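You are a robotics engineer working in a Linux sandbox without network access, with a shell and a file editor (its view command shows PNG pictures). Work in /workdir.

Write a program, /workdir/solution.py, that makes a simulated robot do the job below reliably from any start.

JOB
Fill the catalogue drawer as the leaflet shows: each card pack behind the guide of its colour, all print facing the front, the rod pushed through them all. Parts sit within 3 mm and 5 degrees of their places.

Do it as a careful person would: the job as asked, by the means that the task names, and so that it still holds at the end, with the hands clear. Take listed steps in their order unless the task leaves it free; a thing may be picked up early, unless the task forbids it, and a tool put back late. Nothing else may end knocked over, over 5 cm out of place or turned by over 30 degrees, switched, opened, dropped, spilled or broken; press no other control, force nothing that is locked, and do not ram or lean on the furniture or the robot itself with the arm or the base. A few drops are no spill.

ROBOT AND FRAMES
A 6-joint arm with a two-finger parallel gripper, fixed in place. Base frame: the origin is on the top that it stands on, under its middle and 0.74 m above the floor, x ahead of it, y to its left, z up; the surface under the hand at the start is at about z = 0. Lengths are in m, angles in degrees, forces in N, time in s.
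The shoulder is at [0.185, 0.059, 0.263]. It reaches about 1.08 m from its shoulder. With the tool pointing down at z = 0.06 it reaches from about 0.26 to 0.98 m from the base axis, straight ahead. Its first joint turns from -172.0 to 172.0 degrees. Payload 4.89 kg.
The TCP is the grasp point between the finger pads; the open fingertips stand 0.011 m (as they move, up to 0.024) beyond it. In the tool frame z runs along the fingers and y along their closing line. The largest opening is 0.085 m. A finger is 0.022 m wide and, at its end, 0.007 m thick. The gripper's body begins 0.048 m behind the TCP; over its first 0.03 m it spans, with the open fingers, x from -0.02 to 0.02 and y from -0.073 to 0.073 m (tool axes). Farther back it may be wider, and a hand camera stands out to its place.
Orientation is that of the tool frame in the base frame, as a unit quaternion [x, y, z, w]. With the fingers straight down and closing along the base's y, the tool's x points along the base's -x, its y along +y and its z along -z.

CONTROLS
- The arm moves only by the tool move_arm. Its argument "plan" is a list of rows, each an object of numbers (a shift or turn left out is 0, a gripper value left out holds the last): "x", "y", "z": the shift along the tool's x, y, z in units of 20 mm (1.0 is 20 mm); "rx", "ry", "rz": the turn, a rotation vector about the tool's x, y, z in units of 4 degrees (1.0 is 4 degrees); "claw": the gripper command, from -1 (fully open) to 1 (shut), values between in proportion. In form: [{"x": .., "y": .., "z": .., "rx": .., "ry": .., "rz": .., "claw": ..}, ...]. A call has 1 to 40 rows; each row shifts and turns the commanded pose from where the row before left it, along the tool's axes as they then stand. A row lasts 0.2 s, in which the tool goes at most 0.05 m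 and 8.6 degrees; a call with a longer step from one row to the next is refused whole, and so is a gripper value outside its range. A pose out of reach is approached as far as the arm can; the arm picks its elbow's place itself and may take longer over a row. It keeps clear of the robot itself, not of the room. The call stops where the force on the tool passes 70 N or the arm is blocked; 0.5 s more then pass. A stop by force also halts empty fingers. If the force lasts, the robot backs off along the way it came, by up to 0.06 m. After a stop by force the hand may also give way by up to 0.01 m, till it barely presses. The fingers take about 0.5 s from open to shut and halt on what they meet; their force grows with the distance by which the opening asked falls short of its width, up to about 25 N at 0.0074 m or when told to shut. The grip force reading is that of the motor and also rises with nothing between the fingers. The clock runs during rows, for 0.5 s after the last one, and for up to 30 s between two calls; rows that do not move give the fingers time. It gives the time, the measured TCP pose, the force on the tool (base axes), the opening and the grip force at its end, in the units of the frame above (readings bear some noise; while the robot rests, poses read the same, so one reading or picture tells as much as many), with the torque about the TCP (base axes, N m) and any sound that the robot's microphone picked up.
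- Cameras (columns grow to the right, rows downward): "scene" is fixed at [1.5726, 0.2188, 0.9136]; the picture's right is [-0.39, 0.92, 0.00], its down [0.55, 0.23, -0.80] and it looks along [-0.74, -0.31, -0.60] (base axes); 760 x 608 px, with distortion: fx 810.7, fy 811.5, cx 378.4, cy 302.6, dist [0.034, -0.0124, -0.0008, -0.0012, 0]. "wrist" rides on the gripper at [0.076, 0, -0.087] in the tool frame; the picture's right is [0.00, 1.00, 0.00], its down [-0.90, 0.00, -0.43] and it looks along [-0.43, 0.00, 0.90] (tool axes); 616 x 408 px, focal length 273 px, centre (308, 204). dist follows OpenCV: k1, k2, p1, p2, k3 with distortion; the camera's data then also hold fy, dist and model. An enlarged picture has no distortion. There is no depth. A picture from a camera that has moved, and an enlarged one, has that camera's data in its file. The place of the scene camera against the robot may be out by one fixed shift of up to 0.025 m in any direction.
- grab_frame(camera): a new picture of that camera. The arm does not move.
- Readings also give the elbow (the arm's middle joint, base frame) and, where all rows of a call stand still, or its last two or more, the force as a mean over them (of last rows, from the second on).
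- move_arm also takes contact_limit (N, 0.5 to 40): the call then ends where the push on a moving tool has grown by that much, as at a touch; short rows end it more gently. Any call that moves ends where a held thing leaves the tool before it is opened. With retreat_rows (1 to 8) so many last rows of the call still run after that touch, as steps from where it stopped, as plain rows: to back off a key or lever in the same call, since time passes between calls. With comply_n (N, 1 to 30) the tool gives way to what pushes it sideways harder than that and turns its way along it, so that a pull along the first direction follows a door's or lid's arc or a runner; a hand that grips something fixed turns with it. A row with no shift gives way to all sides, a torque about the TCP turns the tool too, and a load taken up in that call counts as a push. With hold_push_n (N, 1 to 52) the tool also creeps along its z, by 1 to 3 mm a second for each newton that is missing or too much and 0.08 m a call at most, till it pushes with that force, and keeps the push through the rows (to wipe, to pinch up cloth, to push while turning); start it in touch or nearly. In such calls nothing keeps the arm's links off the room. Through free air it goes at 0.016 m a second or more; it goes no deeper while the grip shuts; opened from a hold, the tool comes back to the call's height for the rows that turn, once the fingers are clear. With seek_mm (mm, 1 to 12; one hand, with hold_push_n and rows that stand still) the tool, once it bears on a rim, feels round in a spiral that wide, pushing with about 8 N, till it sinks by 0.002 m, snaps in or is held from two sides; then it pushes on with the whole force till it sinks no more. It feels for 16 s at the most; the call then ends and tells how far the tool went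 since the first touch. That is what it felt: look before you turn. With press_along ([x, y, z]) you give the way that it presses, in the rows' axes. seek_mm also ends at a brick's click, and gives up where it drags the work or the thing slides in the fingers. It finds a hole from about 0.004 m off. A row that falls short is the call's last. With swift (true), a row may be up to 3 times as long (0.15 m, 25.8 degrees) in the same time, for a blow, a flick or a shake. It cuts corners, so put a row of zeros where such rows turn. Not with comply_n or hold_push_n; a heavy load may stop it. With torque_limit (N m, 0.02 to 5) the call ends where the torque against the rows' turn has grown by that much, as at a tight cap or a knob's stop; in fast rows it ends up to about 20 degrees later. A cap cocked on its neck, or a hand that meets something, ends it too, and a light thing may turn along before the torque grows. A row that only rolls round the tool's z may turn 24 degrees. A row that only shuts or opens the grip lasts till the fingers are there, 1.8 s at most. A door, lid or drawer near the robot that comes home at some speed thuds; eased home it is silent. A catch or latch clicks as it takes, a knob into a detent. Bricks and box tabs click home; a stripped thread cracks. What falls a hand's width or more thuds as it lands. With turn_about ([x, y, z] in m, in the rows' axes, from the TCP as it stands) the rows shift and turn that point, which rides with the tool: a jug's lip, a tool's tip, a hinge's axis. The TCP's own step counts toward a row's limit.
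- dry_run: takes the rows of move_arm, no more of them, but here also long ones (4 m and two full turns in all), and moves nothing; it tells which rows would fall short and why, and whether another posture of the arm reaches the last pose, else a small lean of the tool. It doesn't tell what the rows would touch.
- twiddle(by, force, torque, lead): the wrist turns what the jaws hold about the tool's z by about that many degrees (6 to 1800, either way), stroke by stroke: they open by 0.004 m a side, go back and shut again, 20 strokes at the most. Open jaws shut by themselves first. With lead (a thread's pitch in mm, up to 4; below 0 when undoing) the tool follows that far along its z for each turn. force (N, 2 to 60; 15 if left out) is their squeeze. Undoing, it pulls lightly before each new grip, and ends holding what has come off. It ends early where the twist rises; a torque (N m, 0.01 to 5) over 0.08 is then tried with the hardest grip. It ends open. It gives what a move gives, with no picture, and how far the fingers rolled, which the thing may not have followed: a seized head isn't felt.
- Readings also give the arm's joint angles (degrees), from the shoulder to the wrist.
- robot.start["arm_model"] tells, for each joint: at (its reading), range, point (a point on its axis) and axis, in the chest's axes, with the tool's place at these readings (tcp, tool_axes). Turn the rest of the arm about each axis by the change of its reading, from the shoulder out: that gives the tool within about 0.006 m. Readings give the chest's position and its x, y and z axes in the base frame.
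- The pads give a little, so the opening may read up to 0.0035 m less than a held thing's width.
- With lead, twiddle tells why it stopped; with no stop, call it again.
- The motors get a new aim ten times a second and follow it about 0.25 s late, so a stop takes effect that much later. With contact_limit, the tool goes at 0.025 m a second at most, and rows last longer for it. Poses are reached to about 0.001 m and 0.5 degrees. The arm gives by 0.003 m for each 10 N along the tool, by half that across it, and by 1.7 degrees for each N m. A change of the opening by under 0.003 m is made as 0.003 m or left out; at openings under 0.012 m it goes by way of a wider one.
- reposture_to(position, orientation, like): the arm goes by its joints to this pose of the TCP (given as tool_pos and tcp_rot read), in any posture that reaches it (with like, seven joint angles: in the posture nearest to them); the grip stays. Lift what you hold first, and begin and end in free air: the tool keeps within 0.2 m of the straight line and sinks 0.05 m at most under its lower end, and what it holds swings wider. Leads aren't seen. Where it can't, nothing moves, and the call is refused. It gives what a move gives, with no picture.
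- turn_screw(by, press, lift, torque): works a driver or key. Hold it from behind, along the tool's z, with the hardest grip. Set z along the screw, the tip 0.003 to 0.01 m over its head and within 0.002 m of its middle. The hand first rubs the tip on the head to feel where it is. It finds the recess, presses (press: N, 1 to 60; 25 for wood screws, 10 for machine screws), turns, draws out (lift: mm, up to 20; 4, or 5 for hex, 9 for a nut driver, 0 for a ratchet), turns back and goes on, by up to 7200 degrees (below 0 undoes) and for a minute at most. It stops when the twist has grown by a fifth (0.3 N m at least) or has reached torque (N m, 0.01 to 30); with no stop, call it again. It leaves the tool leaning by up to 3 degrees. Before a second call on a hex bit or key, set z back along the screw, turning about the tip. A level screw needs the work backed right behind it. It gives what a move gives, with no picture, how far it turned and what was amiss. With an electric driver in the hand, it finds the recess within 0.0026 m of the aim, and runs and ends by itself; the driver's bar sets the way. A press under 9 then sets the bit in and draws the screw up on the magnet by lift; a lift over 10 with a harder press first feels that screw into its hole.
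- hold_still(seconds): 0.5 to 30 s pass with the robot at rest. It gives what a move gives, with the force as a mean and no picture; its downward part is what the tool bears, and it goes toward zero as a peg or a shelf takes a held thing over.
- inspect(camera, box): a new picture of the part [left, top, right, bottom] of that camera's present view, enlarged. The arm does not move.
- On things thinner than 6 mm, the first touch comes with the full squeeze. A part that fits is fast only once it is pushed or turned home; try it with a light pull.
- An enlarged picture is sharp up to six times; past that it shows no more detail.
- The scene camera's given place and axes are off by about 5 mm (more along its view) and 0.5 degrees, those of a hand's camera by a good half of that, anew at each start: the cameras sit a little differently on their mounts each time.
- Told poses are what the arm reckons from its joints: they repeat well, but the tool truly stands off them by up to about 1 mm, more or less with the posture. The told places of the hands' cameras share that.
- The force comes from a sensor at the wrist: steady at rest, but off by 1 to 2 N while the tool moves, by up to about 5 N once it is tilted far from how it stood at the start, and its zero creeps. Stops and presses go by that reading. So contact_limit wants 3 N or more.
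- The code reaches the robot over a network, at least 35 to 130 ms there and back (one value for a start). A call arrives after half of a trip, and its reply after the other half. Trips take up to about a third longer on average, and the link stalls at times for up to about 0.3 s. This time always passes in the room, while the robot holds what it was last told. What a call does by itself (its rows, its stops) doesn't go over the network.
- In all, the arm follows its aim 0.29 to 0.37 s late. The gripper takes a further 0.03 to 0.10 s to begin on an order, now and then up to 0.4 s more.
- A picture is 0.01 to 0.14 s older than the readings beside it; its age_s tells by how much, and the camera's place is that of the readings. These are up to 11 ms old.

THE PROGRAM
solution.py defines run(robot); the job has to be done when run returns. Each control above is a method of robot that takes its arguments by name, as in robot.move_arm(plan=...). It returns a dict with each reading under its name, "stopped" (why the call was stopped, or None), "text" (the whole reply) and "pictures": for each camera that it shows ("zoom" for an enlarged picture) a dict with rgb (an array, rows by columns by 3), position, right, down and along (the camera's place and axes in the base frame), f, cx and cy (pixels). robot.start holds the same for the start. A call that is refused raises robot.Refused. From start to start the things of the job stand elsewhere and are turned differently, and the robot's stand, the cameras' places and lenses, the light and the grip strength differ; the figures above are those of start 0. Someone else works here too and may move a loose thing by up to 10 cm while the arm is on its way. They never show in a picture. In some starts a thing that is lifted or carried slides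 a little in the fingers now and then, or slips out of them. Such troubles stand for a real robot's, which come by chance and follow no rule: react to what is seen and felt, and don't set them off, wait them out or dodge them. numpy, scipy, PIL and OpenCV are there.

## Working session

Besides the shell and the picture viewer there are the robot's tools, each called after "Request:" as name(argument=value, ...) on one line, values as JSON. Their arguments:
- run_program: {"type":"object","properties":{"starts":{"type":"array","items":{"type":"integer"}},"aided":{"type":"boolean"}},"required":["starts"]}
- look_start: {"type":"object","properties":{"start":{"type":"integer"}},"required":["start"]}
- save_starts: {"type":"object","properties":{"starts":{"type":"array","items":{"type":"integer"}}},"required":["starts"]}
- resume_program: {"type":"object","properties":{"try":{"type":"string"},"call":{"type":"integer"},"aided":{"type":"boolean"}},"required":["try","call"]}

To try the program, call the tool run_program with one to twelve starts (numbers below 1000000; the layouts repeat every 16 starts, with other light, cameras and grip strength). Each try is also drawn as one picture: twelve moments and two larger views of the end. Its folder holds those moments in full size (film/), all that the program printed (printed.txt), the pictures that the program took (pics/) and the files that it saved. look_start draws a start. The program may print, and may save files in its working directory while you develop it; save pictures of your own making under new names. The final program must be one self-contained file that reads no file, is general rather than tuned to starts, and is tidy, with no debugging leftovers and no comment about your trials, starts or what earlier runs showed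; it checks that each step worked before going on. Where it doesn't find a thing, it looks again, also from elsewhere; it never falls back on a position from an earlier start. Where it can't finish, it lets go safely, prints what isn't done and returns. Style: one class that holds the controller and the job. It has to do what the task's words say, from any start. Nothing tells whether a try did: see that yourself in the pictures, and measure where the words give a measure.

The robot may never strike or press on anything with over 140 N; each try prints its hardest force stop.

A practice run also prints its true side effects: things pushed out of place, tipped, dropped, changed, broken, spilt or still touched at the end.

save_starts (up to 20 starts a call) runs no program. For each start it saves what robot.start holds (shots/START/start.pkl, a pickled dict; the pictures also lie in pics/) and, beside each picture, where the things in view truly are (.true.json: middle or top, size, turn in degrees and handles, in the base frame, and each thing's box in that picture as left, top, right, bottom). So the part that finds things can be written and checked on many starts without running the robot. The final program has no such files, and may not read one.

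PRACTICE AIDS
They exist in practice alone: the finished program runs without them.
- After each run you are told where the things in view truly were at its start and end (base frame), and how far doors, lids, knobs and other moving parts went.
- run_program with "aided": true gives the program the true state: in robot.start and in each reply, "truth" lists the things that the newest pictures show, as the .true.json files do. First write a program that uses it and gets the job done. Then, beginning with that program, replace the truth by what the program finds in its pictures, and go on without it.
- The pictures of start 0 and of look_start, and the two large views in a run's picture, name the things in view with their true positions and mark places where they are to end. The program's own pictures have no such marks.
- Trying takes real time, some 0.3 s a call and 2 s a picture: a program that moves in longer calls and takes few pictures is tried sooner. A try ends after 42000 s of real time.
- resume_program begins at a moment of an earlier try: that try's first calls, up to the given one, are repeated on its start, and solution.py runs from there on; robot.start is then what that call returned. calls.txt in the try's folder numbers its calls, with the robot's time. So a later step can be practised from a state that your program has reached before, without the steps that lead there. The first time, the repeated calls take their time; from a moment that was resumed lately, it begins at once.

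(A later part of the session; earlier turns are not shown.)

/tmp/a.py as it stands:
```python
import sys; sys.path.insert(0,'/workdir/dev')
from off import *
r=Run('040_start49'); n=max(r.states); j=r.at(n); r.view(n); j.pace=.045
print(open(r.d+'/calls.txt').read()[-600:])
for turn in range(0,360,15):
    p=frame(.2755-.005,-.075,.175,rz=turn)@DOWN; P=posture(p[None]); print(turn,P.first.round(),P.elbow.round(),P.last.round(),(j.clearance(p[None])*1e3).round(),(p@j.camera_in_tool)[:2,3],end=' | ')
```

```bash
cd /workdir && sed -n 401,790p src/a.py
```

```text
    contrast = norm(profile[:, 2:] - profile[:, :-2], axis=2)
    before, peak, after = contrast[:, :-2], contrast[:, 1:-1], contrast[:, 2:]
    fine = np.clip(0.25 * (before - after) / np.minimum(before - 2 * peak + after, -1e-6), -1, 1)
    plane = np.c_[normals, -(normals * (pixels - view.centre)).sum(1) / view.focal]
    own = plane @ to_camera[:3, :3]
    slopes = np.c_[own, np.radians(np.cross(starts, own)),
                   -plane, np.radians(np.cross(plane, local))] * scale[:, None]
    clarity = ((peak >= after) & (peak > before)) * np.clip(peak / 6 - 0.5, 0, 1)
    return SimpleNamespace(steps=steps[2:-2], places=steps[2:-2] + fine, scale=scale.mean(),
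                           clarity=clarity, slopes=slopes, pieces=np.arange(len(starts)))


def importance(scans, free):
    """Each piece's share in fixing the pose: a short end may count as much as a long side."""
    slopes = [scan.slopes * free / scan.scale / 0.001 for scan in scans]
    every = np.concatenate(slopes)
    doubt = inv(every.T @ every / len(every) + 0.3 * np.eye(12))
    shares = [(part @ doubt * part).sum(1) + 0.5 for part in slopes]
    return [part / sum(map(np.sum, shares)) for part in shares]


def settle(scans, free, total):
    """A robust least-squares step onto the nearest edges, and the share that lie on one."""
    normal, pull, match = np.eye(12), -total, 0.0
    for scan, share in zip(scans, importance(scans, free)):
        best = scan.pieces, (scan.clarity / (1 + (2 * scan.places / scan.steps[0]) ** 2)).argmax(1)
        offsets, clarity = scan.places[best], scan.clarity[best]
        noise = np.hypot(0.4, 0.00015 * scan.scale)
        match += share @ (clarity * np.exp(-0.5 * (offsets / (noise + 0.0005 * scan.scale)) ** 2))
        weights = clarity / (1 + (offsets / noise / 2) ** 2) ** 2 * min(1, 40 / len(offsets))
        slopes = scan.slopes * free / noise
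        normal = normal + slopes.T @ (weights[:, None] * slopes)
        pull = pull + slopes.T @ (weights * offsets / noise)
    return np.linalg.solve(normal, pull), match


def balanced(rgb, grey):
    """The picture in units of the grey, with overexposed white kept white."""
    colours, glare = rgb / grey, np.clip((rgb - 225) / 20, 0, 1)
    return colours + glare * (1.05 * colours.max(2, keepdims=True) - colours)


def colour_map(view, grey, name, shade):
    """How well each pixel has a thing's colour (0 to 1); NaN on the robot's dark parts.

    A pixel that is only too dark gets the value of shade.
    """
    hue, saturation, value = cv2.split(cv2.cvtColor(balanced(view.rgb, grey), cv2.COLOR_RGB2HSV))
    middle, tolerance, least, most, dark, bright = COLOURS[name]
    margin = np.minimum.reduce([(tolerance - abs((hue - middle + 180) % 360 - 180)) / 6,
                                (saturation - least) / 0.08, (most - saturation) / 0.08,
                                np.maximum((value - dark) / (bright - dark), shade) - 0.5])
    if name == "leaflet":
        margin = cv2.morphologyEx(margin, cv2.MORPH_CLOSE, np.ones((25, 25)))
    if name == "rod":
        margin = cv2.dilate(margin, np.ones((7, 7)))
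    return np.where((value < 0.55) & (saturation < 0.25), np.nan, np.clip(margin + 0.5, 0, 1))


class DrawerJob:
    """The arm's controller, what it knows of the table, and the steps of the job."""

    def __init__(self, robot):
        self.robot = robot
        self.random = np.random.default_rng(0)
        self.held = None
        self.grasp = None
        self.in_hand = None
        self.taken_from = None
        self.pace = 0.045
        self.read(robot.start)
        self.aim = self.tool
        self.mounts = {"wrist": np.eye(4), "scene": np.eye(4)}
        self.lenses = {name: self.as_view(name, robot.start["pictures"][name])
                       for name in self.mounts}
        self.camera_in_tool = inv(self.tool) @ self.lenses["wrist"].told
        scene = self.lenses["scene"].told
        self.middle = scene[:2, 3] + scene[:2, 2] * (0.05 - scene[2, 3]) / scene[2, 2]
        self.grey = {}
        self.poses = {}
        self.leaflet = None
        self.table = None
        self.seated = []
        self.frontward = None
        self.drawer_pushed = np.eye(4)
        self.last_seen = {}
        self.threaded = 0.0

    # ------------------------------------------------------------------------------- motion

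    def read(self, reply):
        self.tool = np.eye(4)
        self.tool[:3, :3] = Rotation.from_quat(reply["tcp_rot"]).as_matrix()
        self.tool[:3, 3] = reply["tool_pos"]
        self.opening = reply["gripper_width"]
        self.force = np.array(reply["wrist_force"])
        self.stopped = reply.get("stopped")
        if self.held:
            self.poses[self.held] = self.tool @ self.in_hand
            width = width_at(self.held, inv(self.in_hand))
            if self.opening < max(0.4 * width, width - 0.007):
                name, self.held = self.held, None
                self.lose(name, "slipped out of the fingers")

    def lose(self, name, how="isn't where it was"):
        """Forget where a thing is, so that it is searched for, and break off the step."""
        if name in self.poses:
            self.last_seen[name] = self.poses.pop(name)
        raise RuntimeError(f"the {name} {how}")

    def follow(self, path, **options):
        """Run through the poses; tell whether the arm got to the end without a stop."""
        for begin in range(0, len(path), 39):
            poses = np.array([self.aim, *path[begin:begin + 39]])
            rows = [between(a, b) / [0.02, 0.02, 0.02, 4, 4, 4] for a, b in zip(poses, poses[1:])]
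            plan = [dict(zip(("x", "y", "z", "rx", "ry", "rz"), map(float, row))) for row in rows]
            reply = self.robot.move_arm(plan=plan + [{"x": 0.0}], **options)
            self.read(reply)
            self.aim = poses[-1]
            miss = between(self.aim, self.tool)
            if self.stopped or norm(miss[:3]) > 0.008 or norm(miss[3:]) > 3:
                line = np.concatenate([sweep(a, b, 0.0005) for a, b in zip(poses, poses[1:])])
                apart = line - self.tool
                off = norm(apart[:, :3, 3], axis=1) + norm(apart, axis=(1, 2)) / 20
                self.aim = line[off.argmin()] if off.min() < 0.0025 else self.tool
                return False
            # The commanded pose isn't told: let its estimate drift toward the readings.
            if norm(self.force) < 5:
                self.aim = self.aim @ frame(*0.1 * miss)
        return True

    def move(self, goal, pace=0.045, **options):
        return self.follow(sweep(self.aim, goal, pace), **options)

    def feel(self, legs, limit=4):
        """Go through (pose, pace) legs, ending at a touch; tell whether nothing was touched."""
        starts = [self.aim] + [pose for pose, _ in legs]
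        path = np.concatenate([sweep(a, b, pace) for a, (b, pace) in zip(starts, legs)])
        return self.follow(path, contact_limit=limit)

    def grip(self, opening):
        self.read(self.robot.move_arm(plan=[{"claw": float(np.clip(1 - opening / 0.0425, -1, 1))}]))

    def obstacles(self, ignore=()):
        found = [(np.eye(4), ROBOT_BOXES)]
        if self.leaflet is not None:
            found += [(self.leaflet @ PAGE, LEAFLET_BOXES), (self.table, WALL_BOXES)]
            found += [(self.table, SHAPES["table"].boxes)] * ("table" not in ignore)
        return found + [(pose, SHAPES[name].boxes[:6]) for name, pose in self.poses.items()
                        if name != self.held and name not in ignore]

    def room(self, points, ignore=()):
        """Distance from each point to the nearest known thing."""
        return np.min([box_distance(apply(inv(pose), points), boxes)
                       for pose, boxes in self.obstacles(ignore)], axis=0)

    def clearance(self, poses, ignore=(), opening=None, bare=False):
        """For each tool pose, the room left round the wrist, the hand and what it holds."""
        opening = self.opening if opening is None else opening
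        fingers = [(x, side * (opening / 2 + r), fingertip(opening) - back, r)
                   for side in (-1, 1) for x in (-0.007, 0.007) for back, r in FINGER_SPHERES]
        spheres = np.r_[HAND_SPHERES, fingers]
        if self.held and not bare:
            outline = SHAPES[self.held].starts
            outline = outline[::len(outline) // 45]
            spheres = np.r_[spheres, np.c_[apply(self.in_hand, outline[:, :3]), abs(outline[:, 3])]]
        centres = np.concatenate([apply_all(poses, spheres[:, :3]), posture(poses).spheres], axis=1)
        return (self.room(centres, ignore) - np.r_[spheres[:, 3], [0.05] * 5]).min(1)

    def route(self, goal):
        """A short path to the goal that keeps clear of what is known."""
        def through(detours):
            stops = [self.aim] + [frame(*shift) @ line[int(share * (len(line) - 1))]
                                  for share, shift in zip((0.15, 0.5, 0.85), detours)] + [goal]
            return list(zip(stops, stops[1:]))

        def rate(legs):
            poses = np.concatenate([sweep(a, b, 0.015) for a, b in legs])
            gaps, excess = self.clearance(poses), overreach(poses[len(poses) // 10:])
            length = norm(np.diff(poses[:, :3, 3], axis=0), axis=1).sum()
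            cost = length + excess + 0.3 * (np.maximum(1 - gaps / 0.02, 0) ** 3).sum()
            return (cost + 1, -1) if excess else (cost, gaps.min())

        line = sweep(self.aim, goal, 0.01)
        best, detours = [(self.aim, goal)], np.zeros((3, 3))
        cost, gap = rate(best)
        wanted = min(0.018, self.clearance(np.array([self.aim, goal])).min() - 0.002)
        for trial in range(400):
            if gap >= wanted and trial % 80 == 0:
                break
            shake = self.random.normal(size=(3, 3)) + self.random.normal(size=3)
            other = detours + shake * self.random.choice([0.008, 0.02, 0.05])
            other[:, 2] = abs(other[:, 2])
            rating = rate(through(other))
            if rating[0] < cost:
                (cost, gap), best, detours = rating, through(other), other
        if gap < min(wanted, 0.001):
            raise RuntimeError("there is no clear way for the arm")
        pace = self.pace * (0.78 if self.held else 1)
        return np.concatenate([sweep(a, b, pace) for a, b in best])

    def travel(self, goal, exactly=True):
        """Go to the goal; once the arm has met something unforeseen, it goes slowly for good."""
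        arrived = self.follow(self.route(goal))
        if self.stopped:
            self.pace = 0.01
            raise RuntimeError("the arm was stopped on its way")
        if exactly and not arrived:
            raise RuntimeError("the arm fell short of its goal")

    def rise(self, height, pace=0.02):
        """Go straight up till the TCP is at that height, drawing in where the reach ends."""
        goal = raised(self.aim, max(height - self.aim[2, 3], 0))
        return self.move(self.within_reach(goal), pace)

    @staticmethod
    def within_reach(pose):
        """The pose, shifted over the table as far as the first joint and the elbow need."""
        x, y, _ = 0.004 * unit((pose[:3, 3] - SHOULDER) * [1, 1, 0])
        for _ in range(100):
            joints = posture(pose[None])
            if not 18 < joints.elbow[0] < 157:
                pose = frame(*np.sign(joints.elbow - 90) * [x, y]) @ pose
            elif joints.first[0] < -105.5:
                pose = frame(-y, x) @ pose
            else:
                break
        return pose

    # --------------------------------------------------------------------------- perception

    def as_view(self, camera, picture):
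        told = np.eye(4)
        axes = np.array([picture["right"], picture["down"], picture["along"]]).T
        told[:3, :3] = Rotation.from_matrix(axes).as_matrix()
        told[:3, 3] = picture["position"]
        rgb = cv2.GaussianBlur(np.asarray(picture["rgb"], np.float32), (0, 0), 0.7)
        return SimpleNamespace(camera=camera, told=told, focal=picture["f"], rgb=rgb,
                               centre=np.array([picture["cx"], picture["cy"]]) - 0.5,
                               size=np.array(rgb.shape[1::-1]), image=16 * np.sqrt(rgb + 10),
                               tool=self.tool, hand=hand_boxes(self.opening))

    def eye(self, view):
        return view.told @ self.mounts[view.camera]

    def wide_view(self):
        return self.as_view("wrist", self.robot.grab_frame(camera="wrist")["pictures"]["wrist"])

    def close_view(self, camera, points, margin=0.015):
        """An enlarged picture that takes in the points."""
        lens = self.lenses[camera]
        told = lens.told if camera == "scene" else self.tool @ self.camera_in_tool
        local = apply(inv(told @ self.mounts[camera]), points)
        pixels = np.clip(project(lens, local), 0, lens.size)
        extent = np.ptp(pixels, axis=0) + 2 * margin * lens.focal / abs(local[:, 2].mean())
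        half = lens.size / 2 * np.clip((extent / lens.size).max(), 1 / 6, 0.98)
        middle = np.clip((pixels.min(0) + pixels.max(0)) / 2, half, lens.size - half)
        box = [int(round(v)) for v in (*middle - half, *middle + half)]
        return self.as_view(camera, self.robot.inspect(camera=camera, box=box)["pictures"]["zoom"])

    def outline(self, name):
        return apply(self.poses[name], corners(SHAPES[name].bounds))

    def with_riders(self, name, pose):
        """The poses of a thing and, if it is the drawer, of the parts that sit in it."""
        riders = self.seated if name == "drawer" else ()
        return {name: pose, **{part: pose @ SEATS[part] for part in riders}}

    def hidden(self, view, points, poses):
        """Which points the robot or the known things cover, with some things at other poses."""
        eye, middle = self.eye(view)[:3, 3], points.sum(0) / max(len(points), 1)
        covers = [(view.tool, view.hand), (np.eye(4), ROBOT_BOXES)]
        covers += [(pose, SHAPES[name].boxes) for name, pose in {**self.poses, **poses}.items()
                   if name in poses or norm(pose[:2, 3] - middle[:2]) < 0.35]
        return np.any([behind(apply(inv(at), points), apply(inv(at), eye), boxes)
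                       for at, boxes in covers], axis=0)

    def visible_edges(self, view, name, pose):
        """Both ends of the pieces of a thing's edges that the view shows, in the thing's frame."""
        shape, to_camera = SHAPES[name], inv(self.eye(view)) @ pose
        aside = unit(np.cross([1, 0, 0], inv(to_camera)[:3, 3]))
        starts, ends = (p[:, :3] + p[:, 3:] * aside for p in (shape.starts, shape.ends))
        local = apply(to_camera, starts)
        slant = norm(np.cross(unit(local), unit(apply(to_camera, ends) - local)), axis=1)
        shown = in_picture(view, project(view, local), 4) & (slant > 0.35)
        if name in GUIDES:
            # On a thin board, inner edges are easily taken for its outline: leave them out.
            shown &= box_distance(apply(inv(to_camera), 1.002 * local), shape.boxes) > 0
        shown[shown] = ~self.hidden(view, apply(pose, starts[shown]), self.with_riders(name, pose))
        return starts[shown], ends[shown]

    def scan(self, views, edges, pose, span):
        return [scan_edges(view, inv(self.eye(view)) @ pose, starts, ends, span)
                for view, (starts, ends) in zip(views, edges) if len(starts)]

    def hunt(self, scans, free, total):
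        """Of many random changes, in units of free, the one that brings most edges near edges."""
        changes = self.random.normal(size=(3000, 12)) * np.linspace(0, 2, 3000)[:, None] ** 0.5
        gaps = [distance_transform_edt(scan.clarity < 0.6, sampling=(1e4, 0.5)) for scan in scans]
        typical = np.mean([norm(scan.slopes * free, axis=1).mean() / scan.scale for scan in scans])
        for tolerance in np.geomspace(0.0008 + 0.25 * typical, 0.0005, 7):
            score = -0.003 * ((total + changes) ** 2).sum(1)
            for scan, gap, share in zip(scans, gaps, importance(scans, free)):
                merit = np.exp(-0.5 * (gap / scan.scale / tolerance) ** 2)
                merit -= 0.5 * merit.mean(1, keepdims=True)
                step = np.rint(2 * (changes @ (scan.slopes * free).T - scan.steps[0])).astype(int)
                score += merit[scan.pieces, np.clip(step, 0, len(scan.steps) - 1)] @ share
            best = changes[np.argsort(-score)[:50]]
            leaps = np.where(self.random.random((1500, 12)) < 0.1, 2, 0.7 * tolerance / typical)
            changes = np.repeat(best, 30, axis=0) + self.random.normal(size=(1500, 12)) * leaps
        return best[0]

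    def measure(self, views, name, guess, spread, play=np.zeros(6), hunts=3):
        """Fit a thing's edges to the views; give its pose and the share of its edges that show.

        spread tells how far each of the pose's six numbers may be off. With play, which tells
        the same of the camera on its mount, that is fitted too.
        """
        free, total = np.r_[spread, play], np.zeros(12)
        free[3] *= name != "rod"
        camera, pose, match = views[0].camera, guess, 0.0
        for span in [None] * hunts + [0.0015] + [0.001] * 4:
            if span != 0.001:
                edges = [self.visible_edges(view, name, pose) for view in views]
            scans = self.scan(views, edges, pose, span or 0.01 + 3.5 * free[[0, 1, 2, 6]].max())
            if not scans:
                return guess, 0.0
            if span is None:
                step = self.hunt(scans, free, total)
            else:
                step, match = settle(scans, free, total)
            total += step
            pose = pose @ frame(*(free * step)[:6])
            self.mounts[camera] = self.mounts[camera] @ frame(*(free * step)[6:])
        return pose, match

    def table_covered(self, view):
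        """For each pixel, whether known things stand in front of the table (0 to 1)."""
        pixels = (np.moveaxis(np.mgrid[:60, :80][::-1], 0, -1) + 0.5) / [80, 60] * view.size
        eye, slants = self.eye(view), (pixels.reshape(-1, 2) - view.centre) / view.focal
        rays = slants @ eye[:3, :2].T + eye[:3, 2]
        points = eye[:3, 3] - rays * eye[2, 3] / np.minimum(rays[:, 2:], -0.2)
        return cv2.resize(self.hidden(view, points, {}).reshape(60, 80).astype(float), view.size)

    def colour_maps(self, views, name, shaded=False):
        """White in the shade is as grey as the table: it counts only where that can't show."""
        return [colour_map(view, self.grey[view.camera], name,
                           0.8 * self.table_covered(view) if shaded else 0) for view in views]

    def colours_at(self, views, maps, points):
        """The colour maps' values at the points: one layer for each view, NaN where unseen."""
        layers = []
        for view, values in zip(views, maps):
            pixels = project(view, apply(inv(self.eye(view)), points))
            column, row = np.moveaxis(np.clip(pixels + 0.5, 0, view.size - 1).astype(int), -1, 0)
            layers.append(np.where(in_picture(view, pixels, 0), values[row, column], np.nan))
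        return np.array(layers)

    def coloured(self, views, maps, points):
        layers = self.colours_at(views, maps, points)
        return np.nansum(layers, axis=0) / (np.isfinite(layers).sum(0) + 0.05)

    def search(self, views, name, face, middle, extent, keep_out=()):
        """Where on the table a face of the thing's colour is, with other colours round it."""
        def rate(places):
            poses = frames(places) @ frame(*-face.middle[:2])
            ring = np.fmin.reduce(self.colours_at(views, maps, apply_all(poses, face.ring)))
            inside = self.coloured(views, maps, apply_all(poses, face.inside))
            outward = (poses[:, :2, 1] * unit(places[:, :2] - self.middle)).sum(1)
            turned_away = (name == "leaflet") & ((outward < 0.7) | ((places[:, 5] + 15) % 90 > 30))
            return inside.mean(1) - np.nan_to_num(ring, nan=0.5).mean(1) - turned_away

        maps = self.colour_maps(views, name)
        axes = [np.arange(c - e, c + e, face.cell) for c, e in zip(middle, extent)]
        cells = np.array(list(itertools.product(*axes, face.middle[2:])))
        merit = self.coloured(views, maps, cells)
        for pose, boxes in keep_out:
            merit[box_distance(apply(inv(pose), cells), boxes) < 0.005] = 0
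        cells = cells[np.argsort(-merit)[:np.clip((merit > 0.45).sum(), 1, 1500)]]
        places = np.array([(x, y, 0, 0, 0, yaw) for x, y, _ in cells for yaw in range(0, 360, 10)])
        scores = np.concatenate([rate(part) for part in np.array_split(places, 12)])
        for size in np.outer([1, 0.6, 0.3], [face.cell, face.cell, 0, 0, 0, 5]):
            places = np.repeat(places[np.argsort(-scores)[:20]], 40, axis=0)
            places += self.random.normal(size=places.shape) * size
            scores = rate(places)
        return frame(*places[scores.argmax()]) @ frame(*-face.middle[:2]), scores.max()
```

```bash
cd /workdir && cat src/b.py src/c.py
```

```text
    def search_fallen(self, views, name, middle, extent, cell):
        """The poses, at any tilt, in which a part best fills the room that shows its colour."""
        def rate(poses):
            within, around = (
                tuple(np.clip((apply_all(poses, points - centre) - low) / cell + 0.5, 0,
                              counts - 1).astype(int).T) for points in probes)
            return filled[within].mean(0) - least[around].mean(0)

        low = np.r_[np.subtract(middle, extent), -cell]
        counts = (np.r_[2 * np.array(extent), 0.15] / cell).astype(int)
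        cells = low + cell * np.moveaxis(np.indices(counts), 0, -1)
        layers = self.colours_at(views, self.colour_maps(views, name, "white" in name), cells)
        least = np.nan_to_num(np.fmin.reduce(layers), nan=0.5)
        likely = np.nansum(layers, axis=0) > 1.3
        likely[likely] = self.room(cells[likely], [name]) > -0.001
        if not likely.any():
            return []
        for view, layer in zip(views, layers):
            layer[likely] = np.where(self.hidden(view, cells[likely], {}), np.nan, layer[likely])
        filled = likely * (np.nansum(layers, axis=0) / (np.isfinite(layers).sum(0) + 0.2)) ** 2
        filled[:, :, -1] = 0
        probes, centre = hems(name), SHAPES[name].boxes[0].mean(0)
        seeds = self.random.choice(cells.reshape(-1, 3), 12000, p=unit(filled.ravel() + 1e-6) ** 2)
        poses = frames(np.c_[seeds, Rotation.random(12000, self.random).as_rotvec(degrees=True)])
        # Half of the first guesses point along the line to another coloured place.
        poses[::2, :3, 0] = unit(seeds[1::2] - seeds[::2] + 1e-3 * poses[::2, :3, 0])
        poses[:, :3, 1] = unit(np.cross(poses[:, :3, 2], poses[:, :3, 0]))
        poses[:, :3, 2] = np.cross(poses[:, :3, 0], poses[:, :3, 1])
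        poses = poses[np.argsort(-rate(poses))[:150]]
        for size in np.geomspace(1, 0.1, 20):
            steps = self.random.normal(size=(150, 20, 6)) * size * np.repeat([0.01, 14], 3)
            steps[:, 0] = 0
            tried = poses[:, None] @ frames(steps.reshape(-1, 6)).reshape(150, 20, 4, 4)
            scores = rate(tried.reshape(-1, 4, 4)).reshape(150, 20)
            poses = tried[np.arange(150), scores.argmax(1)]
        scores, found = scores.max(1), []
        while scores.max() > 0.15 and len(found) < 5:
            best = poses[scores.argmax()]
            found.append(best @ frame(*-centre))
            apart = abs(inv(best) @ poses) - np.eye(4)
            scores[(norm(apart, axis=(1, 2)) < 0.3) & (norm(apart[:, :, 3], axis=1) < 0.012)] = 0
        return found

    def ink(self, view, name, pose):
        """How dark the print is on the side of a pack or guide that faces -y; NaN if unseen."""
        if name in PACKS:
            across, heights = np.arange(-0.04, 0.04, 5e-4), np.arange(0.03, 0.068, 5e-4)
        else:
            across = TAB[name.split()[0]] + np.arange(-0.016, 0.016, 3e-4)
            heights = np.arange(0.081, 0.092, 3e-4)
        depth = SHAPES[name].bounds[0, 1]
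        points = apply(pose, [(x, depth, z) for z in heights for x in across])
        pixels = project(view, apply(inv(self.eye(view)), points))
        shown = in_picture(view, pixels, 1) & ~self.hidden(view, points, {name: pose})
        if shown.mean() < 0.7 or unit(points[0] - self.eye(view)[:3, 3]) @ pose[:3, 1] < 0.22:
            return np.nan
        face = sample(view.rgb.max(2), pixels.reshape(len(heights), -1, 2))
        paper = cv2.morphologyEx(face, cv2.MORPH_CLOSE, np.ones((1, 13)))
        return np.percentile((1 - face / paper).ravel()[shown], 95)

    # ------------------------------------------------------------------------------- finding

    def look_at(self, points, offset, turns=range(0, 360, 15)):
        """Picture the points with the wrist camera, from about that offset to their middle."""
        def cost(pose):
            camera = pose @ self.camera_in_tool
            shown = in_picture(lens, project(lens, apply(inv(camera), probes)), 10)
            shown &= ~behind(apply(inv(pose), probes), mount, hand_boxes(self.opening))
            return 4 * norm(camera[:3, 3] - eye) - shown.mean() + 0.004 * len(sweep(self.aim, pose))

        eye, lens, mount = points.mean(0) + offset, self.lenses["wrist"], self.camera_in_tool[:3, 3]
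        probes = np.r_[points, (points + points.mean(0)) / 2]
        for x, y in np.outer([0, 0.06, 0.12, 0.2], unit(self.middle - eye[:2])):
            poses = [self.within_reach(frame(*eye + [x, y, z], rz=turn) @ DOWN @ frame(*-mount))
                     for turn in turns for z in (0, 0.06, 0.15)]
            poses = [pose for pose, gap in zip(poses, self.clearance(np.array(poses)))
                     if gap > 0.02 and reachable(pose)]
            if poses:
                self.travel(min(poses, key=cost), exactly=False)
                return self.close_view("wrist", points, 0.025)
        raise RuntimeError("there is no place to look from")

    def survey(self):
        """Wide views of the whole work area, taken from slightly other places each time."""
        self.rise(SURVEY_HEIGHT, 0.045)
        if not self.held:
            self.grip(0.085)
        views = []
        for x, y, turn in SURVEY_STOPS:
            place = self.middle + [x, y] + self.random.uniform(-0.02, 0.02, 2)
            pose = frame(*place, SURVEY_HEIGHT, rz=turn) @ DOWN
            self.travel(self.within_reach(pose), exactly=False)
            views.append(self.wide_view())
        return views + [self.close_view("scene", np.array([[*self.middle, 0.05]]), 1)]

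    def learn_grey(self, views):
        """Take the table's colour as the camera's grey."""
        table = np.r_[self.middle, 0] + self.random.uniform(-1, 1, (3000, 3)) * [0.4, 0.2, 0]
        colours = []
        for view in views:
            pixels = project(view, apply(inv(self.eye(view)), table))
            colours.extend(sample(view.rgb, pixels[in_picture(view, pixels, 0)][None])[0])
        colours = np.array(colours)
        lit = colours[colours.sum(1) > 0.6 * np.median(colours.sum(1))]
        self.grey[views[0].camera] = np.median(lit, axis=0)

    def spot(self, views, names):
        """Place things roughly by their colours in wide views; forget those that don't show."""
        for name in names:
            others = [(self.poses[key], SHAPES[key].bounds[None] * [1, 1, 4])
                      for key in self.poses if key != name]
            if self.leaflet is not None and name != "leaflet":
                others += [(self.leaflet @ PAGE, LEAFLET_BOXES), (self.table, WALL_BOXES)]
            pose, score = self.search(views, name, PATCHES[name.split()[-1]], self.middle,
                                      (0.6, 0.45), others)
            if name == "leaflet":
                if score < 0.3:
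                    raise RuntimeError("the leaflet isn't to be seen")
                self.leaflet = pose
                self.table = frame(*pose[:2, 3], rz=90 * round(heading(pose) / 90))
            elif score > 0.4:
                self.poses[name] = pose
            else:
                self.poses.pop(name, None)

    def calibrate(self, views, guesses, spread, play):
        """Find how a camera sits on its mount, by the drawer's edges."""
        camera, results = views[0].camera, []
        for guess in 2 * guesses:
            self.mounts[camera] = np.eye(4)
            fit = self.measure(views, "drawer", guess, spread, [play] * 3 + [0.4] * 3)
            results.append((*fit, self.mounts[camera]))
        self.poses["drawer"], match, self.mounts[camera] = max(results, key=lambda fit: fit[1])
        if match < GOOD_MATCH:
            raise RuntimeError(f"the {camera} camera doesn't show the drawer clearly")

    def get_bearings(self):
        """Find the things on the table and calibrate both cameras."""
        overview = self.survey()
        self.learn_grey(overview[:-1])
        self.learn_grey(overview[-1:])
        self.spot(overview[:-1], ["drawer"])
        if "drawer" not in self.poses:
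            raise RuntimeError("the drawer isn't to be seen")
        guess = self.poses["drawer"]
        views = [self.look_at(self.outline("drawer"), (x, y, 0.26), range(turn - 20, turn + 21, 10))
                 for x, y, turn in ((0.09, 0.09, 90), (-0.11, 0.09, 175), (-0.11, -0.08, 185),
                                    (0.06, -0.09, 255))]
        self.calibrate(views, [guess, guess @ frame(x=-0.008, rz=180)], ON_TABLE, 0.003)
        view = self.close_view("scene", self.outline("drawer"), 0.05)
        self.calibrate([view], [self.poses["drawer"]], np.zeros(6), 0.016)
        self.frontward = self.poses["drawer"][:3, 0]
        self.spot(overview, ["leaflet", "stand", "cradle", *PACKS])

    def look_from_sides(self, pose, bounds, height, slant=0.45):
        """Views of a box from above both of its long sides, the nearer one first."""
        aside = slant * height * pose[:3, 1] * np.sign(pose[:3, 1] @ (self.aim - pose)[:3, 3])
        return [self.look_at(apply(pose, corners(bounds)), offset + [0, 0, height])
                for offset in (aside, -aside)]

    def facing(self, views, name, pose):
        """The pose or its half turn, whichever has the print toward -y."""
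        front, back = (np.fmax.reduce([self.ink(view, name, side) for view in views])
                       for side in (pose, pose @ ABOUT))
        if np.isnan(front) and np.isnan(back):
            raise RuntimeError(f"neither face of the {name} is to be seen")
        front, back = np.nan_to_num([front, back], nan=FAINT)
        return pose if front > back else pose @ ABOUT

    def refit(self, views, name, spread, *guesses, least=GOOD_MATCH):
        """Measure a thing from each guess, and keep the best pose if it is a good fit."""
        nearby, match = self.measure(views, name, guesses[0], spread, hunts=0)
        fits = [(nearby, 1.04 * match)]
        fits += [self.measure(views, name, guess, spread) for guess in guesses]
        if max(match for _, match in fits) < 0.75:
            fits += [self.measure(views, name, guess, 2 * spread) for guess in guesses]
        pose, match = max(fits, key=lambda fit: fit[1])
        if match > least:
            self.poses.update(self.with_riders(name, pose))
        return match > least

    def find(self, name):
        """The pose of the drawer, stand or cradle; if it is lost, the table is searched again."""
        if name not in self.poses:
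            riders = {"drawer": self.seated, "stand": set(GUIDES) - set(self.seated)}.get(name, ())
            self.poses = {key: pose for key, pose in self.poses.items() if key not in riders}
            self.spot(self.survey(), [name])
        if name not in self.poses:
            raise RuntimeError(f"the {name} isn't to be seen")
        return self.poses[name]

    def locate_drawer(self):
        guess = level(self.find("drawer"))
        if guess[:3, 0] @ self.frontward < 0:
            guess = guess @ frame(x=-0.008) @ ABOUT
        self.poses.update(self.with_riders("drawer", guess))
        views = self.look_from_sides(guess, SHAPES["drawer"].bounds, 0.26)
        guesses = [guess @ frame(x=x) for x in (0, -0.017, -0.034, 0.017)]
        if not self.refit(views, "drawer", 1.5 * ON_TABLE, *guesses):
            self.lose("drawer")
        return views

    def locate_pack(self, name):
        views = self.look_from_sides(self.poses[name], SHAPES[name].bounds, 0.23)
        if not self.refit(views, name, ON_TABLE, level(self.poses[name])):
            self.lose(name)
        self.poses[name] = self.facing(views, name, self.poses[name])

    def sort_guides(self, views):
        """Tell by colour which slot of the stand each waiting guide is in; give those found."""
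        names = [name for name in GUIDES if name not in self.seated]
        slots = level(self.poses["stand"]) @ np.array(SLOTS)
        band = [(x, 0, z) for x in np.linspace(-0.06, 0.06, 13) for z in (0.06, 0.066, 0.072)]
        scores = np.array([self.coloured(views, self.colour_maps(views, name),
                                         apply_all(slots, band)).mean(1) for name in names])
        for row, slot in zip(*linear_sum_assignment(-scores)):
            self.poses[names[row]] = slots[slot]
            if scores[row, slot] < 0.1:
                del self.poses[names[row]]
        return [name for name in names if name in self.poses]

    def locate_guides(self):
        filled = SHAPES["stand"].bounds + [[0, 0, 0], [0, 0, 0.08]]
        views = self.look_from_sides(self.find("stand"), filled, 0.28)
        self.sort_guides(views)
        if not self.refit(views, "stand", 1.5 * ON_TABLE, level(self.poses["stand"])):
            self.lose("stand")
        for name in self.sort_guides(views):
            if not self.refit(views, name, IN_SLOT, self.poses[name], self.poses[name] @ ABOUT):
                del self.poses[name]

    def locate_guide(self, name):
        """A guide with its tab in the middle shows only by its label which way it faces."""
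        pose = self.poses[name]
        if TAB[name.split()[0]] == 0:
            tab = SHAPES[name].boxes[1]
            views = self.look_from_sides(pose, tab, 0.17, 0.7)
            views.append(self.close_view("scene", apply(pose, corners(tab))))
            if not self.refit(views, name, IN_SLOT, pose):
                self.lose(name)
            self.poses[name] = self.facing(views, name, self.poses[name])

    def locate_rod(self):
        """Measure the rod, wherever it is; tell whether it lay in its cradle."""
        if "rod" in self.poses:
            self.last_seen["rod"] = self.poses.pop("rod")
        cradle = level(self.find("cradle"))
        views = self.look_from_sides(cradle, boxes_mm((-150, 150, -20, 20, 0, 30))[0], 0.22)
        if not self.refit(views, "cradle", ON_TABLE, cradle):
            self.lose("cradle")
        in_cradle = self.refit(views, "rod", IN_SLOT, *level(self.poses["cradle"]) @ ROD_IN_CRADLE,
                               least=0.68)
        if not in_cradle:
            self.locate_fallen("rod")
        return in_cradle

    # ------------------------------------------------------------------------------ handling

    def release_height(self, name, grasp):
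        """How far over its seat a part is when the fingertips come down to the guide behind it."""
        if name not in PACKS[1:]:
            return 0.0
        tips = apply(grasp, [(-0.011, 0, FINGERTIP), (0.011, 0, FINGERTIP)])
        return BOARD_HEIGHT + 0.0018 - tips[:, 2].min()

    def fits_drawer(self, name, grasp):
        """Whether a part that is held like this can be set into its seat."""
        seat = self.poses["drawer"] @ SEATS[name] @ grasp
        lowest, opening = self.release_height(name, grasp), THICKNESS[name] + 0.004
        poses = np.array([raised(seat, lowest + z) for z in (0, 0.01, 0.11)])
        return (grasp[2, 2] < -0.8 and reachable(*poses)
                and self.clearance(poses, [name], opening, bare=True).min() > 0.0008)

    def can_take(self, name, grasp):
        poses = np.array([drawn_back(self.poses[name] @ grasp, d) for d in (0, 0.01, 0.02)])
        opening = width_at(name, grasp) + FINGER_ROOM
        return reachable(*poses) and self.clearance(poses, [name], opening).min() > 0.002

    def choose_grasp(self, name):
        """A grasp that takes a part from where it is straight into its seat, or None."""
        if name in PACKS:
            places = [(20 * abs(x), x, PACK_HEIGHT - 0.012) for x in np.linspace(-0.05, 0.05, 41)]
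        else:
            places = [(cost, TAB[name.split()[0]], TAB_HEIGHT - depth)
                      for cost, depth in enumerate((0.016, 0.013, 0.01))]
        options = [(cost + abs(tilt) / 15, pinch(x, z, tilt, turn))
                   for cost, x, z in places for tilt in range(-35, 36, 5) for turn in (0, 180)]
        return next((grasp for _, grasp in sorted(options, key=lambda option: option[0])
                     if self.can_take(name, grasp) and self.fits_drawer(name, grasp)), None)

    def hover(self, name, grasp):
        self.grip(width_at(name, grasp) + FINGER_ROOM)
        self.travel(self.within_reach(drawn_back(self.poses[name] @ grasp, 0.04)))

    def close_on(self, name, grasp):
        goal, width = self.poses[name] @ grasp, width_at(name, grasp)
        if not self.feel([(drawn_back(goal, 0.02), 0.01), (goal, 0.005)]):
            self.lose(name, "is in the fingers' way")
        if by_edges(grasp) or name == "rod" and apply(grasp, (0, 0, FINGERTIP))[2] > -0.003:
            # Feel for what the part lies on; wide open fingers reach deeper as they close.
            self.grip(width + 0.003)
            self.feel([(goal @ frame(z=0.004), 0.0005)], 3)
            self.move(drawn_back(self.aim, 0.0012 * by_edges(grasp)))
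            self.grip(width - 0.009)
        else:
            self.grip(0)
        if not max(width - 0.004, 0.0015) < self.opening < width + 0.002:
            self.grip(self.opening + 0.01)
            self.lose(name, "isn't between the fingers")
        self.held, self.grasp, self.taken_from = name, grasp, self.poses[name]
        self.in_hand = inv(self.aim) @ self.taken_from

    def pick(self, name, grasp, spread):
        """Look once more from close by, then close the fingers on the thing."""
        self.hover(name, grasp)
        camera = "wrist" if self.aim[2, 2] < -0.3 else "scene"
        if not self.refit([self.close_view(camera, self.outline(name))], name, spread,
                          self.poses[name], least=0.5 if name == "rod" else GOOD_MATCH):
            self.lose(name)
        self.close_on(name, grasp)

    def lift(self, height):
        start = self.aim[2, 3]
        if not (self.rise(start + min(height, 0.025), 0.008) and self.rise(start + height)):
            raise RuntimeError("the hand is held back")

    def release(self, room=0.004):
        self.held = None
        self.grip(self.opening + room)
        self.move(drawn_back(self.aim, 0.025), 0.008)
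        self.rise(0.2)

    def set_down(self, place):
        goal = place @ inv(self.in_hand)
        self.travel(raised(goal, 0.05))
        self.feel([(raised(goal, 0.008), 0.005), (raised(goal, -0.002), 0.001)])
        self.release(FINGER_ROOM)

    def carry(self, name, grasp, place):
        self.hover(name, grasp)
        self.close_on(name, grasp)
        self.lift(0.06)
        self.set_down(place)

    def put_back(self):
        """Set the held thing down where it was taken from or, failing that, where the hand is."""
        try:
            self.set_down(self.taken_from)
        except RuntimeError:
            if self.held:
                self.feel([(raised(self.aim, -self.aim[2, 3]), 0.004)])
                self.release(FINGER_ROOM)

    # --------------------------------------------------------------------- packs and guides

    def over_seat(self, height, forward=0.0, aside=0.0, turn=0.0):
        """The tool pose that puts the held part that far above, ahead of and beside its seat."""
        seat = self.poses["drawer"] @ SEATS[self.held]
        return seat @ frame(aside, -forward, height, rz=turn) @ inv(self.in_hand)

    def off_seat(self, name):
        return between(self.poses["drawer"] @ SEATS[name], self.poses[name])

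    def foot_ends(self):
        """Where both ends of the held part's lower edge are, from the middle of its seat."""
        return apply(frame(*self.off_seat(self.held)), [(-0.065, 0, 0), (0.065, 0, 0)])

    def check_drawer(self, views):
        if not self.refit(views, "drawer", ON_TABLE / 2, level(self.poses["drawer"])):
            self.lose("drawer")

    def check_hold(self, drawer_too=True):
        """Measure how the held thing sits in the fingers, and where the drawer is."""
        part, drawer = self.outline(self.held), self.outline("drawer")
        views = [self.close_view("scene", np.r_[part, drawer]), self.close_view("wrist", part)]
        if drawer_too:
            self.check_drawer([views[0], self.close_view("wrist", drawer)])
        guesses = [self.tool @ frame(z=0.015, rx=roll) @ frame(z=-0.015) @ self.in_hand
                   for roll in ([0] if self.held == "rod" else [0, -3, 3])]
        if not self.refit(views, self.held, IN_FINGERS, *guesses):
            raise RuntimeError(f"the {self.held} doesn't sit in the fingers as it should")
        self.in_hand = inv(self.tool) @ self.poses[self.held]

    def lower_pack(self):
        """Pass in front of the last guide's tab, then go down between the drawer's walls."""
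        rim, end = RIM - FLOOR, self.release_height(self.held, inv(self.in_hand))
        self.feel([(self.over_seat(0.104, 0.003), 0.008), (self.over_seat(0.07, 0.003), 0.005),
                   (self.over_seat(rim + 0.004), 0.005), (self.over_seat(rim - 0.003), 0.002),
                   (self.over_seat(end + 0.001), 0.004)])
        if self.foot_ends()[:, 2].max() > end + 0.004:
            raise RuntimeError(f"the {self.held} met something on its way down")
        aside, behind_seat, _ = self.foot_ends().mean(0)
        if np.hypot(aside, behind_seat) > 0.0006:
            self.feel([(self.over_seat(end + 0.001, behind_seat, -aside), 0.001)])

    def enter_grooves(self, aside):
        """Ease the guide past the rim with a wiggle that dies away; tell whether it is in."""
        rim, beats = RIM - FLOOR, np.arange(39)
        heights = np.interp(beats, [0, 30, 38], [rim + 0.0015, rim - 0.002, rim - 0.005])
        fading = np.minimum((38 - beats) / 8, 1)
        swings = np.sin(np.outer(beats, [1.1, 0.5, 0.75])) * fading[:, None]
        wiggle = swings * [0.0023, 0.001, 0.7] + [0, aside, 0]
        self.feel([(self.over_seat(rim + 0.003), 0.002)])
        self.follow([self.over_seat(z, *rest) for z, rest in zip(heights, wiggle)], contact_limit=9)
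        self.check_hold(drawer_too=False)
        return self.foot_ends()[:, 2].max() < rim - 0.001

    def lower_guide(self):
        above = RIM - FLOOR + 0.006
        if not self.feel([(self.over_seat(0.09, 0.001), 0.008), (self.over_seat(above), 0.005)]):
            raise RuntimeError(f"the {self.held} met something on its way down")
        # The end that is farther from the fingers jams when it rubs, so keep off its side.
        aside = 0.012 * inv(self.in_hand)[0, 3]
        for _ in range(5):
            self.check_hold()
            if self.enter_grooves(aside):
                for more in np.sign(aside) * np.array([0, 0.0008, -0.0008]):
                    legs = (self.foot_ends()[:, 2].mean(), 0.001), (0.006, 0.003), (0.0005, 0.002)
                    self.feel([(self.over_seat(z, 0, aside + more), pace) for z, pace in legs], 7)
                    if self.foot_ends()[:, 2].max() < 0.005:
                        return
            self.move(raised(self.aim, above - self.foot_ends()[:, 2].min()), 0.005)
        raise RuntimeError(f"the {self.held} doesn't go into its grooves")

    def in_seat(self, name, tolerance=0.003):
        seat, middle = self.poses["drawer"] @ SEATS[name], frame(*SHAPES[name].bounds.mean(0))
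        off = between(seat @ middle, self.poses[name] @ middle)
        off[2] = max(off[2], 0)
        return norm(off[:3]) < tolerance and norm(off[3:]) < 5

    def sits_right(self, views, name, tolerance=0.003):
        return (self.refit(views, name, IN_SEAT, self.poses["drawer"] @ SEATS[name])
                and self.in_seat(name, tolerance))

    def locate_part(self, name):
        if name in GUIDES and name not in self.poses:
            self.locate_guides()
        if name in self.last_seen or name not in self.poses:
            self.locate_fallen(name)
        elif name in PACKS:
            self.locate_pack(name)
        else:
            self.locate_guide(name)

    def take_part(self, name):
        for _ in range(5):
            self.last_seen[name] = self.poses[name]
            grasp = self.choose_grasp(name)
            if grasp is not None:
                self.pick(name, grasp, ON_TABLE / 2 if name in PACKS else IN_SLOT)
                return self.lift(CARRY_HEIGHT + FLOOR)
            grasps = self.possible_grasps(name)
            if grasps:
                self.lay_at_edge(name, grasps)
            else:
                self.drag_clear(name)
        raise RuntimeError(f"there is no way to grip the {name}")

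    def seat_part(self, name):
        self.travel(self.over_seat(CARRY_HEIGHT))
        self.check_hold()
        if name in PACKS:
            self.lower_pack()
        else:
            self.lower_guide()
        self.release()
        # A pack has some play between its guides till the rod has centred it.
        tolerance = 0.0045 if name in PACKS else 0.003
        views = [self.close_view(camera, self.outline("drawer")) for camera in ("wrist", "scene")]
        if not (self.sits_right(views, name, tolerance)
                or self.sits_right(views + self.locate_drawer(), name, tolerance)):
            self.lose(name, "doesn't sit in its place")

    def file_part(self, name):
        if "drawer" not in self.poses:
            self.locate_drawer()
        if self.held and not self.fits_drawer(name, self.grasp):
            self.put_back()
        if not self.held:
            self.locate_part(name)
            if not self.in_seat(name):
                self.take_part(name)
        if self.held:
            self.seat_part(name)
        self.seated.append(name)
```

```bash
cd /workdir && cat src/d.py
```

```text
    # ------------------------------------------------------------------------- fallen parts

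    def right_way_up(self, views, name, poses):
        """For each pose, how well the guide's tab or the pack's hole shows where it would be."""
        if name in GUIDES:
            tabs = apply_all(poses, self.random.uniform(*SHAPES[name].boxes[1], (60, 3)))
            return self.coloured(views, self.colour_maps(views, name), tabs).mean(1)
        discs = [[[(r * np.cos(a), y, HOLE_HEIGHT - FLOOR + r * np.sin(a)) for a in range(12)]
                  for r in (0.002, 0.007)] for y in SHAPES[name].bounds[:, 1]]
        light = self.colours_at(views, [view.rgb.max(2) + 1 for view in views],
                                np.array([apply(pose, discs) for pose in poses]))
        hole, paper = np.moveaxis(np.percentile(light, 75, axis=-1), -1, 0)
        slant = unit(apply_all(inv(poses), [self.eye(view)[:3, 3] for view in views]))[..., 1].T
        weights = np.maximum(slant[..., None] * [-1, 1], 0) ** 2
        return np.average(np.nan_to_num(1 - hole / paper), axis=(0, 2), weights=weights)

    def fit_fallen(self, views, name, guesses):
        """Measure a part that may lie any way round; tell whether it was there."""
        if name == "rod":
            guesses = [unrolled(guess) @ frame(x, rz=turn)
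                       for guess in guesses[:3] for x in (0, -0.02, 0.02) for turn in (0, 180)]
            return self.refit(views, name, FALLEN, *guesses)
        guesses = [pose for guess in guesses for pose in half_turns(name, guess)]
        if not self.refit(views, name, FALLEN, *guesses, least=0.7):
            return False
        poses, matches = zip(*[self.measure(views, name, pose, IN_SEAT)
                               for pose in half_turns(name, self.poses[name])])
        poses = np.array(poses)
        scores = matches + self.right_way_up(views, name, poses) + 0.1 * poses[:, 2, 2]
        pose = poses[scores.argmax()]
        one_sided = name in GUIDES and TAB[name.split()[0]]
        self.poses[name] = pose if one_sided else self.facing(views, name, pose)
        return True

    def look_round(self, place, reach, height):
        """Views from three sides and from the scene camera of what is within reach of a place."""
        points = place + reach * np.r_[np.eye(2, 3), -np.eye(2, 3)]
        views = [self.look_at(points, height * apply(frame(rz=way), (0.52, 0, 1)))
                 for way in self.random.uniform(0, 60) + np.array([0, 120, 240])]
        return views + [self.close_view("scene", points)]

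    def locate_fallen(self, name):
        """Search for a part where it was last seen or, if that was done, on the whole table."""
        self.grip(0.085)
        self.poses.pop(name, None)
        if name in self.last_seen:
            middle, extent = self.last_seen.pop(name)[:2, 3], (0.27, 0.27)
            views = self.look_round(np.r_[middle, 0.04], 0.2, 0.3)
        else:
            views, middle, extent = self.survey(), self.middle, (0.6, 0.45)
        places = [apply(guess, SHAPES[name].boxes[0].mean(0))
                  for guess in self.search_fallen(views, name, middle, extent, 0.008)]
        reach = SHAPES[name].bounds[1, 0] + 0.01
        while places:
            views = self.look_round(places[0], reach, 0.22)
            guesses = self.search_fallen(views, name, places[0][:2], [reach + 0.035] * 2, 0.004)
            if guesses and self.fit_fallen(views, name, guesses):
                return
            places = [place for place in places if norm(place - places[0]) > 0.08]
        raise RuntimeError(f"the {name} isn't to be seen")

    def locate_table_edge(self):
        """Measure the table's free edge, where it passes the middle of the work area."""
        along = apply(inv(self.table), [*self.middle, 0])[0]
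        stretch = apply(self.table, [(along + x, TABLE_EDGE + y, 0)
                                     for x in (-0.15, 0.15) for y in (-0.06, 0.06)])
        views = [self.look_at(stretch, y * self.table[:3, 1] + [0, 0, 0.28]) for y in (0.15, 0.03)]
        pose, match = max((self.measure(views, "table", self.table @ frame(y=y), ALONG_WALL)
                           for y in np.linspace(-0.06, 0.06, 7)), key=lambda fit: fit[1])
        if match < 0.75:
            raise RuntimeError("the table's edge isn't to be seen")
        self.table = pose

    def possible_grasps(self, name):
        """The grasps that can take a part from where it lies, the safest first."""
        pose = self.poses[name]
        ranked = sorted(spare_grasps(name), key=lambda option: option[0] + (pose @ option[1])[2, 2])
        return [grasp for _, grasp in ranked
                if (pose @ grasp)[2, 2] < -0.45 and self.can_take(name, grasp)]

    def drag_clear(self, name):
        """Press on a part that can't be gripped, and draw it to where there is room and reach."""
        def merit(shift):
            above = frame(*edges.mean(0) + shift) @ DOWN
            return sum(min(self.room(edges + share * shift, ["table", name]).min(), 0.03)
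                       for share in (0.2, 0.6, 1)) - norm(self.within_reach(above) - above)

        shape, pose = SHAPES[name], self.poses[name]
        edges = apply(pose, shape.starts[:, :3])
        shift = max((distance * frame(rz=heading(pose) + way)[:3, 0]
                     for way in range(0, 360, 15) for distance in (0.055, 0.025)), key=merit)
        points = apply(pose, self.random.uniform(*shape.boxes[0], (150, 3)))
        costs = norm(points - points.mean(0), axis=1) - self.random.uniform(1, 3.5) * points[:, 2]
        for point, tilt, turn in itertools.product(points[costs.argsort()], (0, -18, 18, -35, 35),
                                                   range(0, 360, 45)):
            touch = frame(*point, rz=heading(self.aim) + turn) @ pinch(0, 0, tilt)
            path = np.array([raised(touch, 0.05), touch, frame(*shift) @ touch])
            if reachable(*path) and self.clearance(path, ["table", name], 0).min() > 0.005:
                self.grip(0)
                self.travel(path[0])
                self.feel([(raised(touch, 0.025), 0.005), (raised(touch, -0.003), 0.001)])
                self.move(frame(*shift) @ self.aim, 0.002, hold_push_n=5,
                          press_along=(-touch[2, :3]).tolist())
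                self.lift(0.06)
                break
        self.last_seen[name] = pose
        self.locate_fallen(name)

    def way_to_edge(self, name, grasps):
        """One of the grasps, and where it can lay the part flat, jutting over the table's edge."""
        lying, along = self.poses[name], apply(inv(self.table), [*self.middle, 0])[0]
        try:
            for turn, x, roll in itertools.product((0, 90, -90, 180), (0, -0.06, -0.15), (0, 180)):
                pose = frame(rz=turn) @ frame(rx=90) @ frame(rz=roll)
                box = apply(pose, corners(SHAPES[name].bounds))
                shift = [along + x, TABLE_EDGE - OVERHANG, 0] - box.min(0)
                place = self.poses[name] = self.table @ frame(*shift) @ pose
                edges = apply(place, SHAPES[name].starts[:, :3])
                if self.room(edges, ["table", name]).min() < 0.02:
                    continue
                above = inv(place) @ raised(place, 0.006)
                grasp = next((each for each in grasps if self.can_take(name, above @ each)), None)
                if grasp is not None and (turn or self.choose_grasp(name) is not None):
                    return grasp, place
            raise RuntimeError(f"there is no place to lay the {name} down")
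        finally:
            self.poses[name] = lying

    def lay_at_edge(self, name, grasps):
        """Move a fallen part to the table's edge, where the fingers can get at both its faces."""
        self.locate_table_edge()
        grasp, place = self.way_to_edge(name, grasps)
        self.carry(name, grasp, place)
        views = self.look_round(apply(place, SHAPES[name].bounds.mean(0)), 0.075, 0.22)
        if not self.fit_fallen(views, name, [place]):
            self.lose(name)
```

```bash
cd /workdir; head -c 600 dev/leaflets.json
```

```text
{"8": {"name": "leaflet", "centre": [0.489, -0.61, 0.133], "size": [0.42, 0.193, 0.265], "yaw": 178.0, "tilt": 0, "foot_top_z": [0.0, 0.265]}, "3": {"name": "leaflet", "centre": [0.461, -0.561, 0.133], "size": [0.42, 0.193, 0.265], "yaw": -178.0, "tilt": 0, "foot_top_z": [0.0, 0.265]}, "10": {"name": "leaflet", "centre": [0.525, -0.597, 0.133], "size": [0.42, 0.193, 0.265], "yaw": 180.0, "tilt": 0, "foot_top_z": [0.0, 0.265]}, "9": {"name": "leaflet", "centre": [0.55, -0.618, 0.133], "size": [0.42, 0.193, 0.265], "yaw": 179.0, "tilt": 0, "foot_top_z": [0.0, 0.265]}, "13": {"name": "leaflet", "
```

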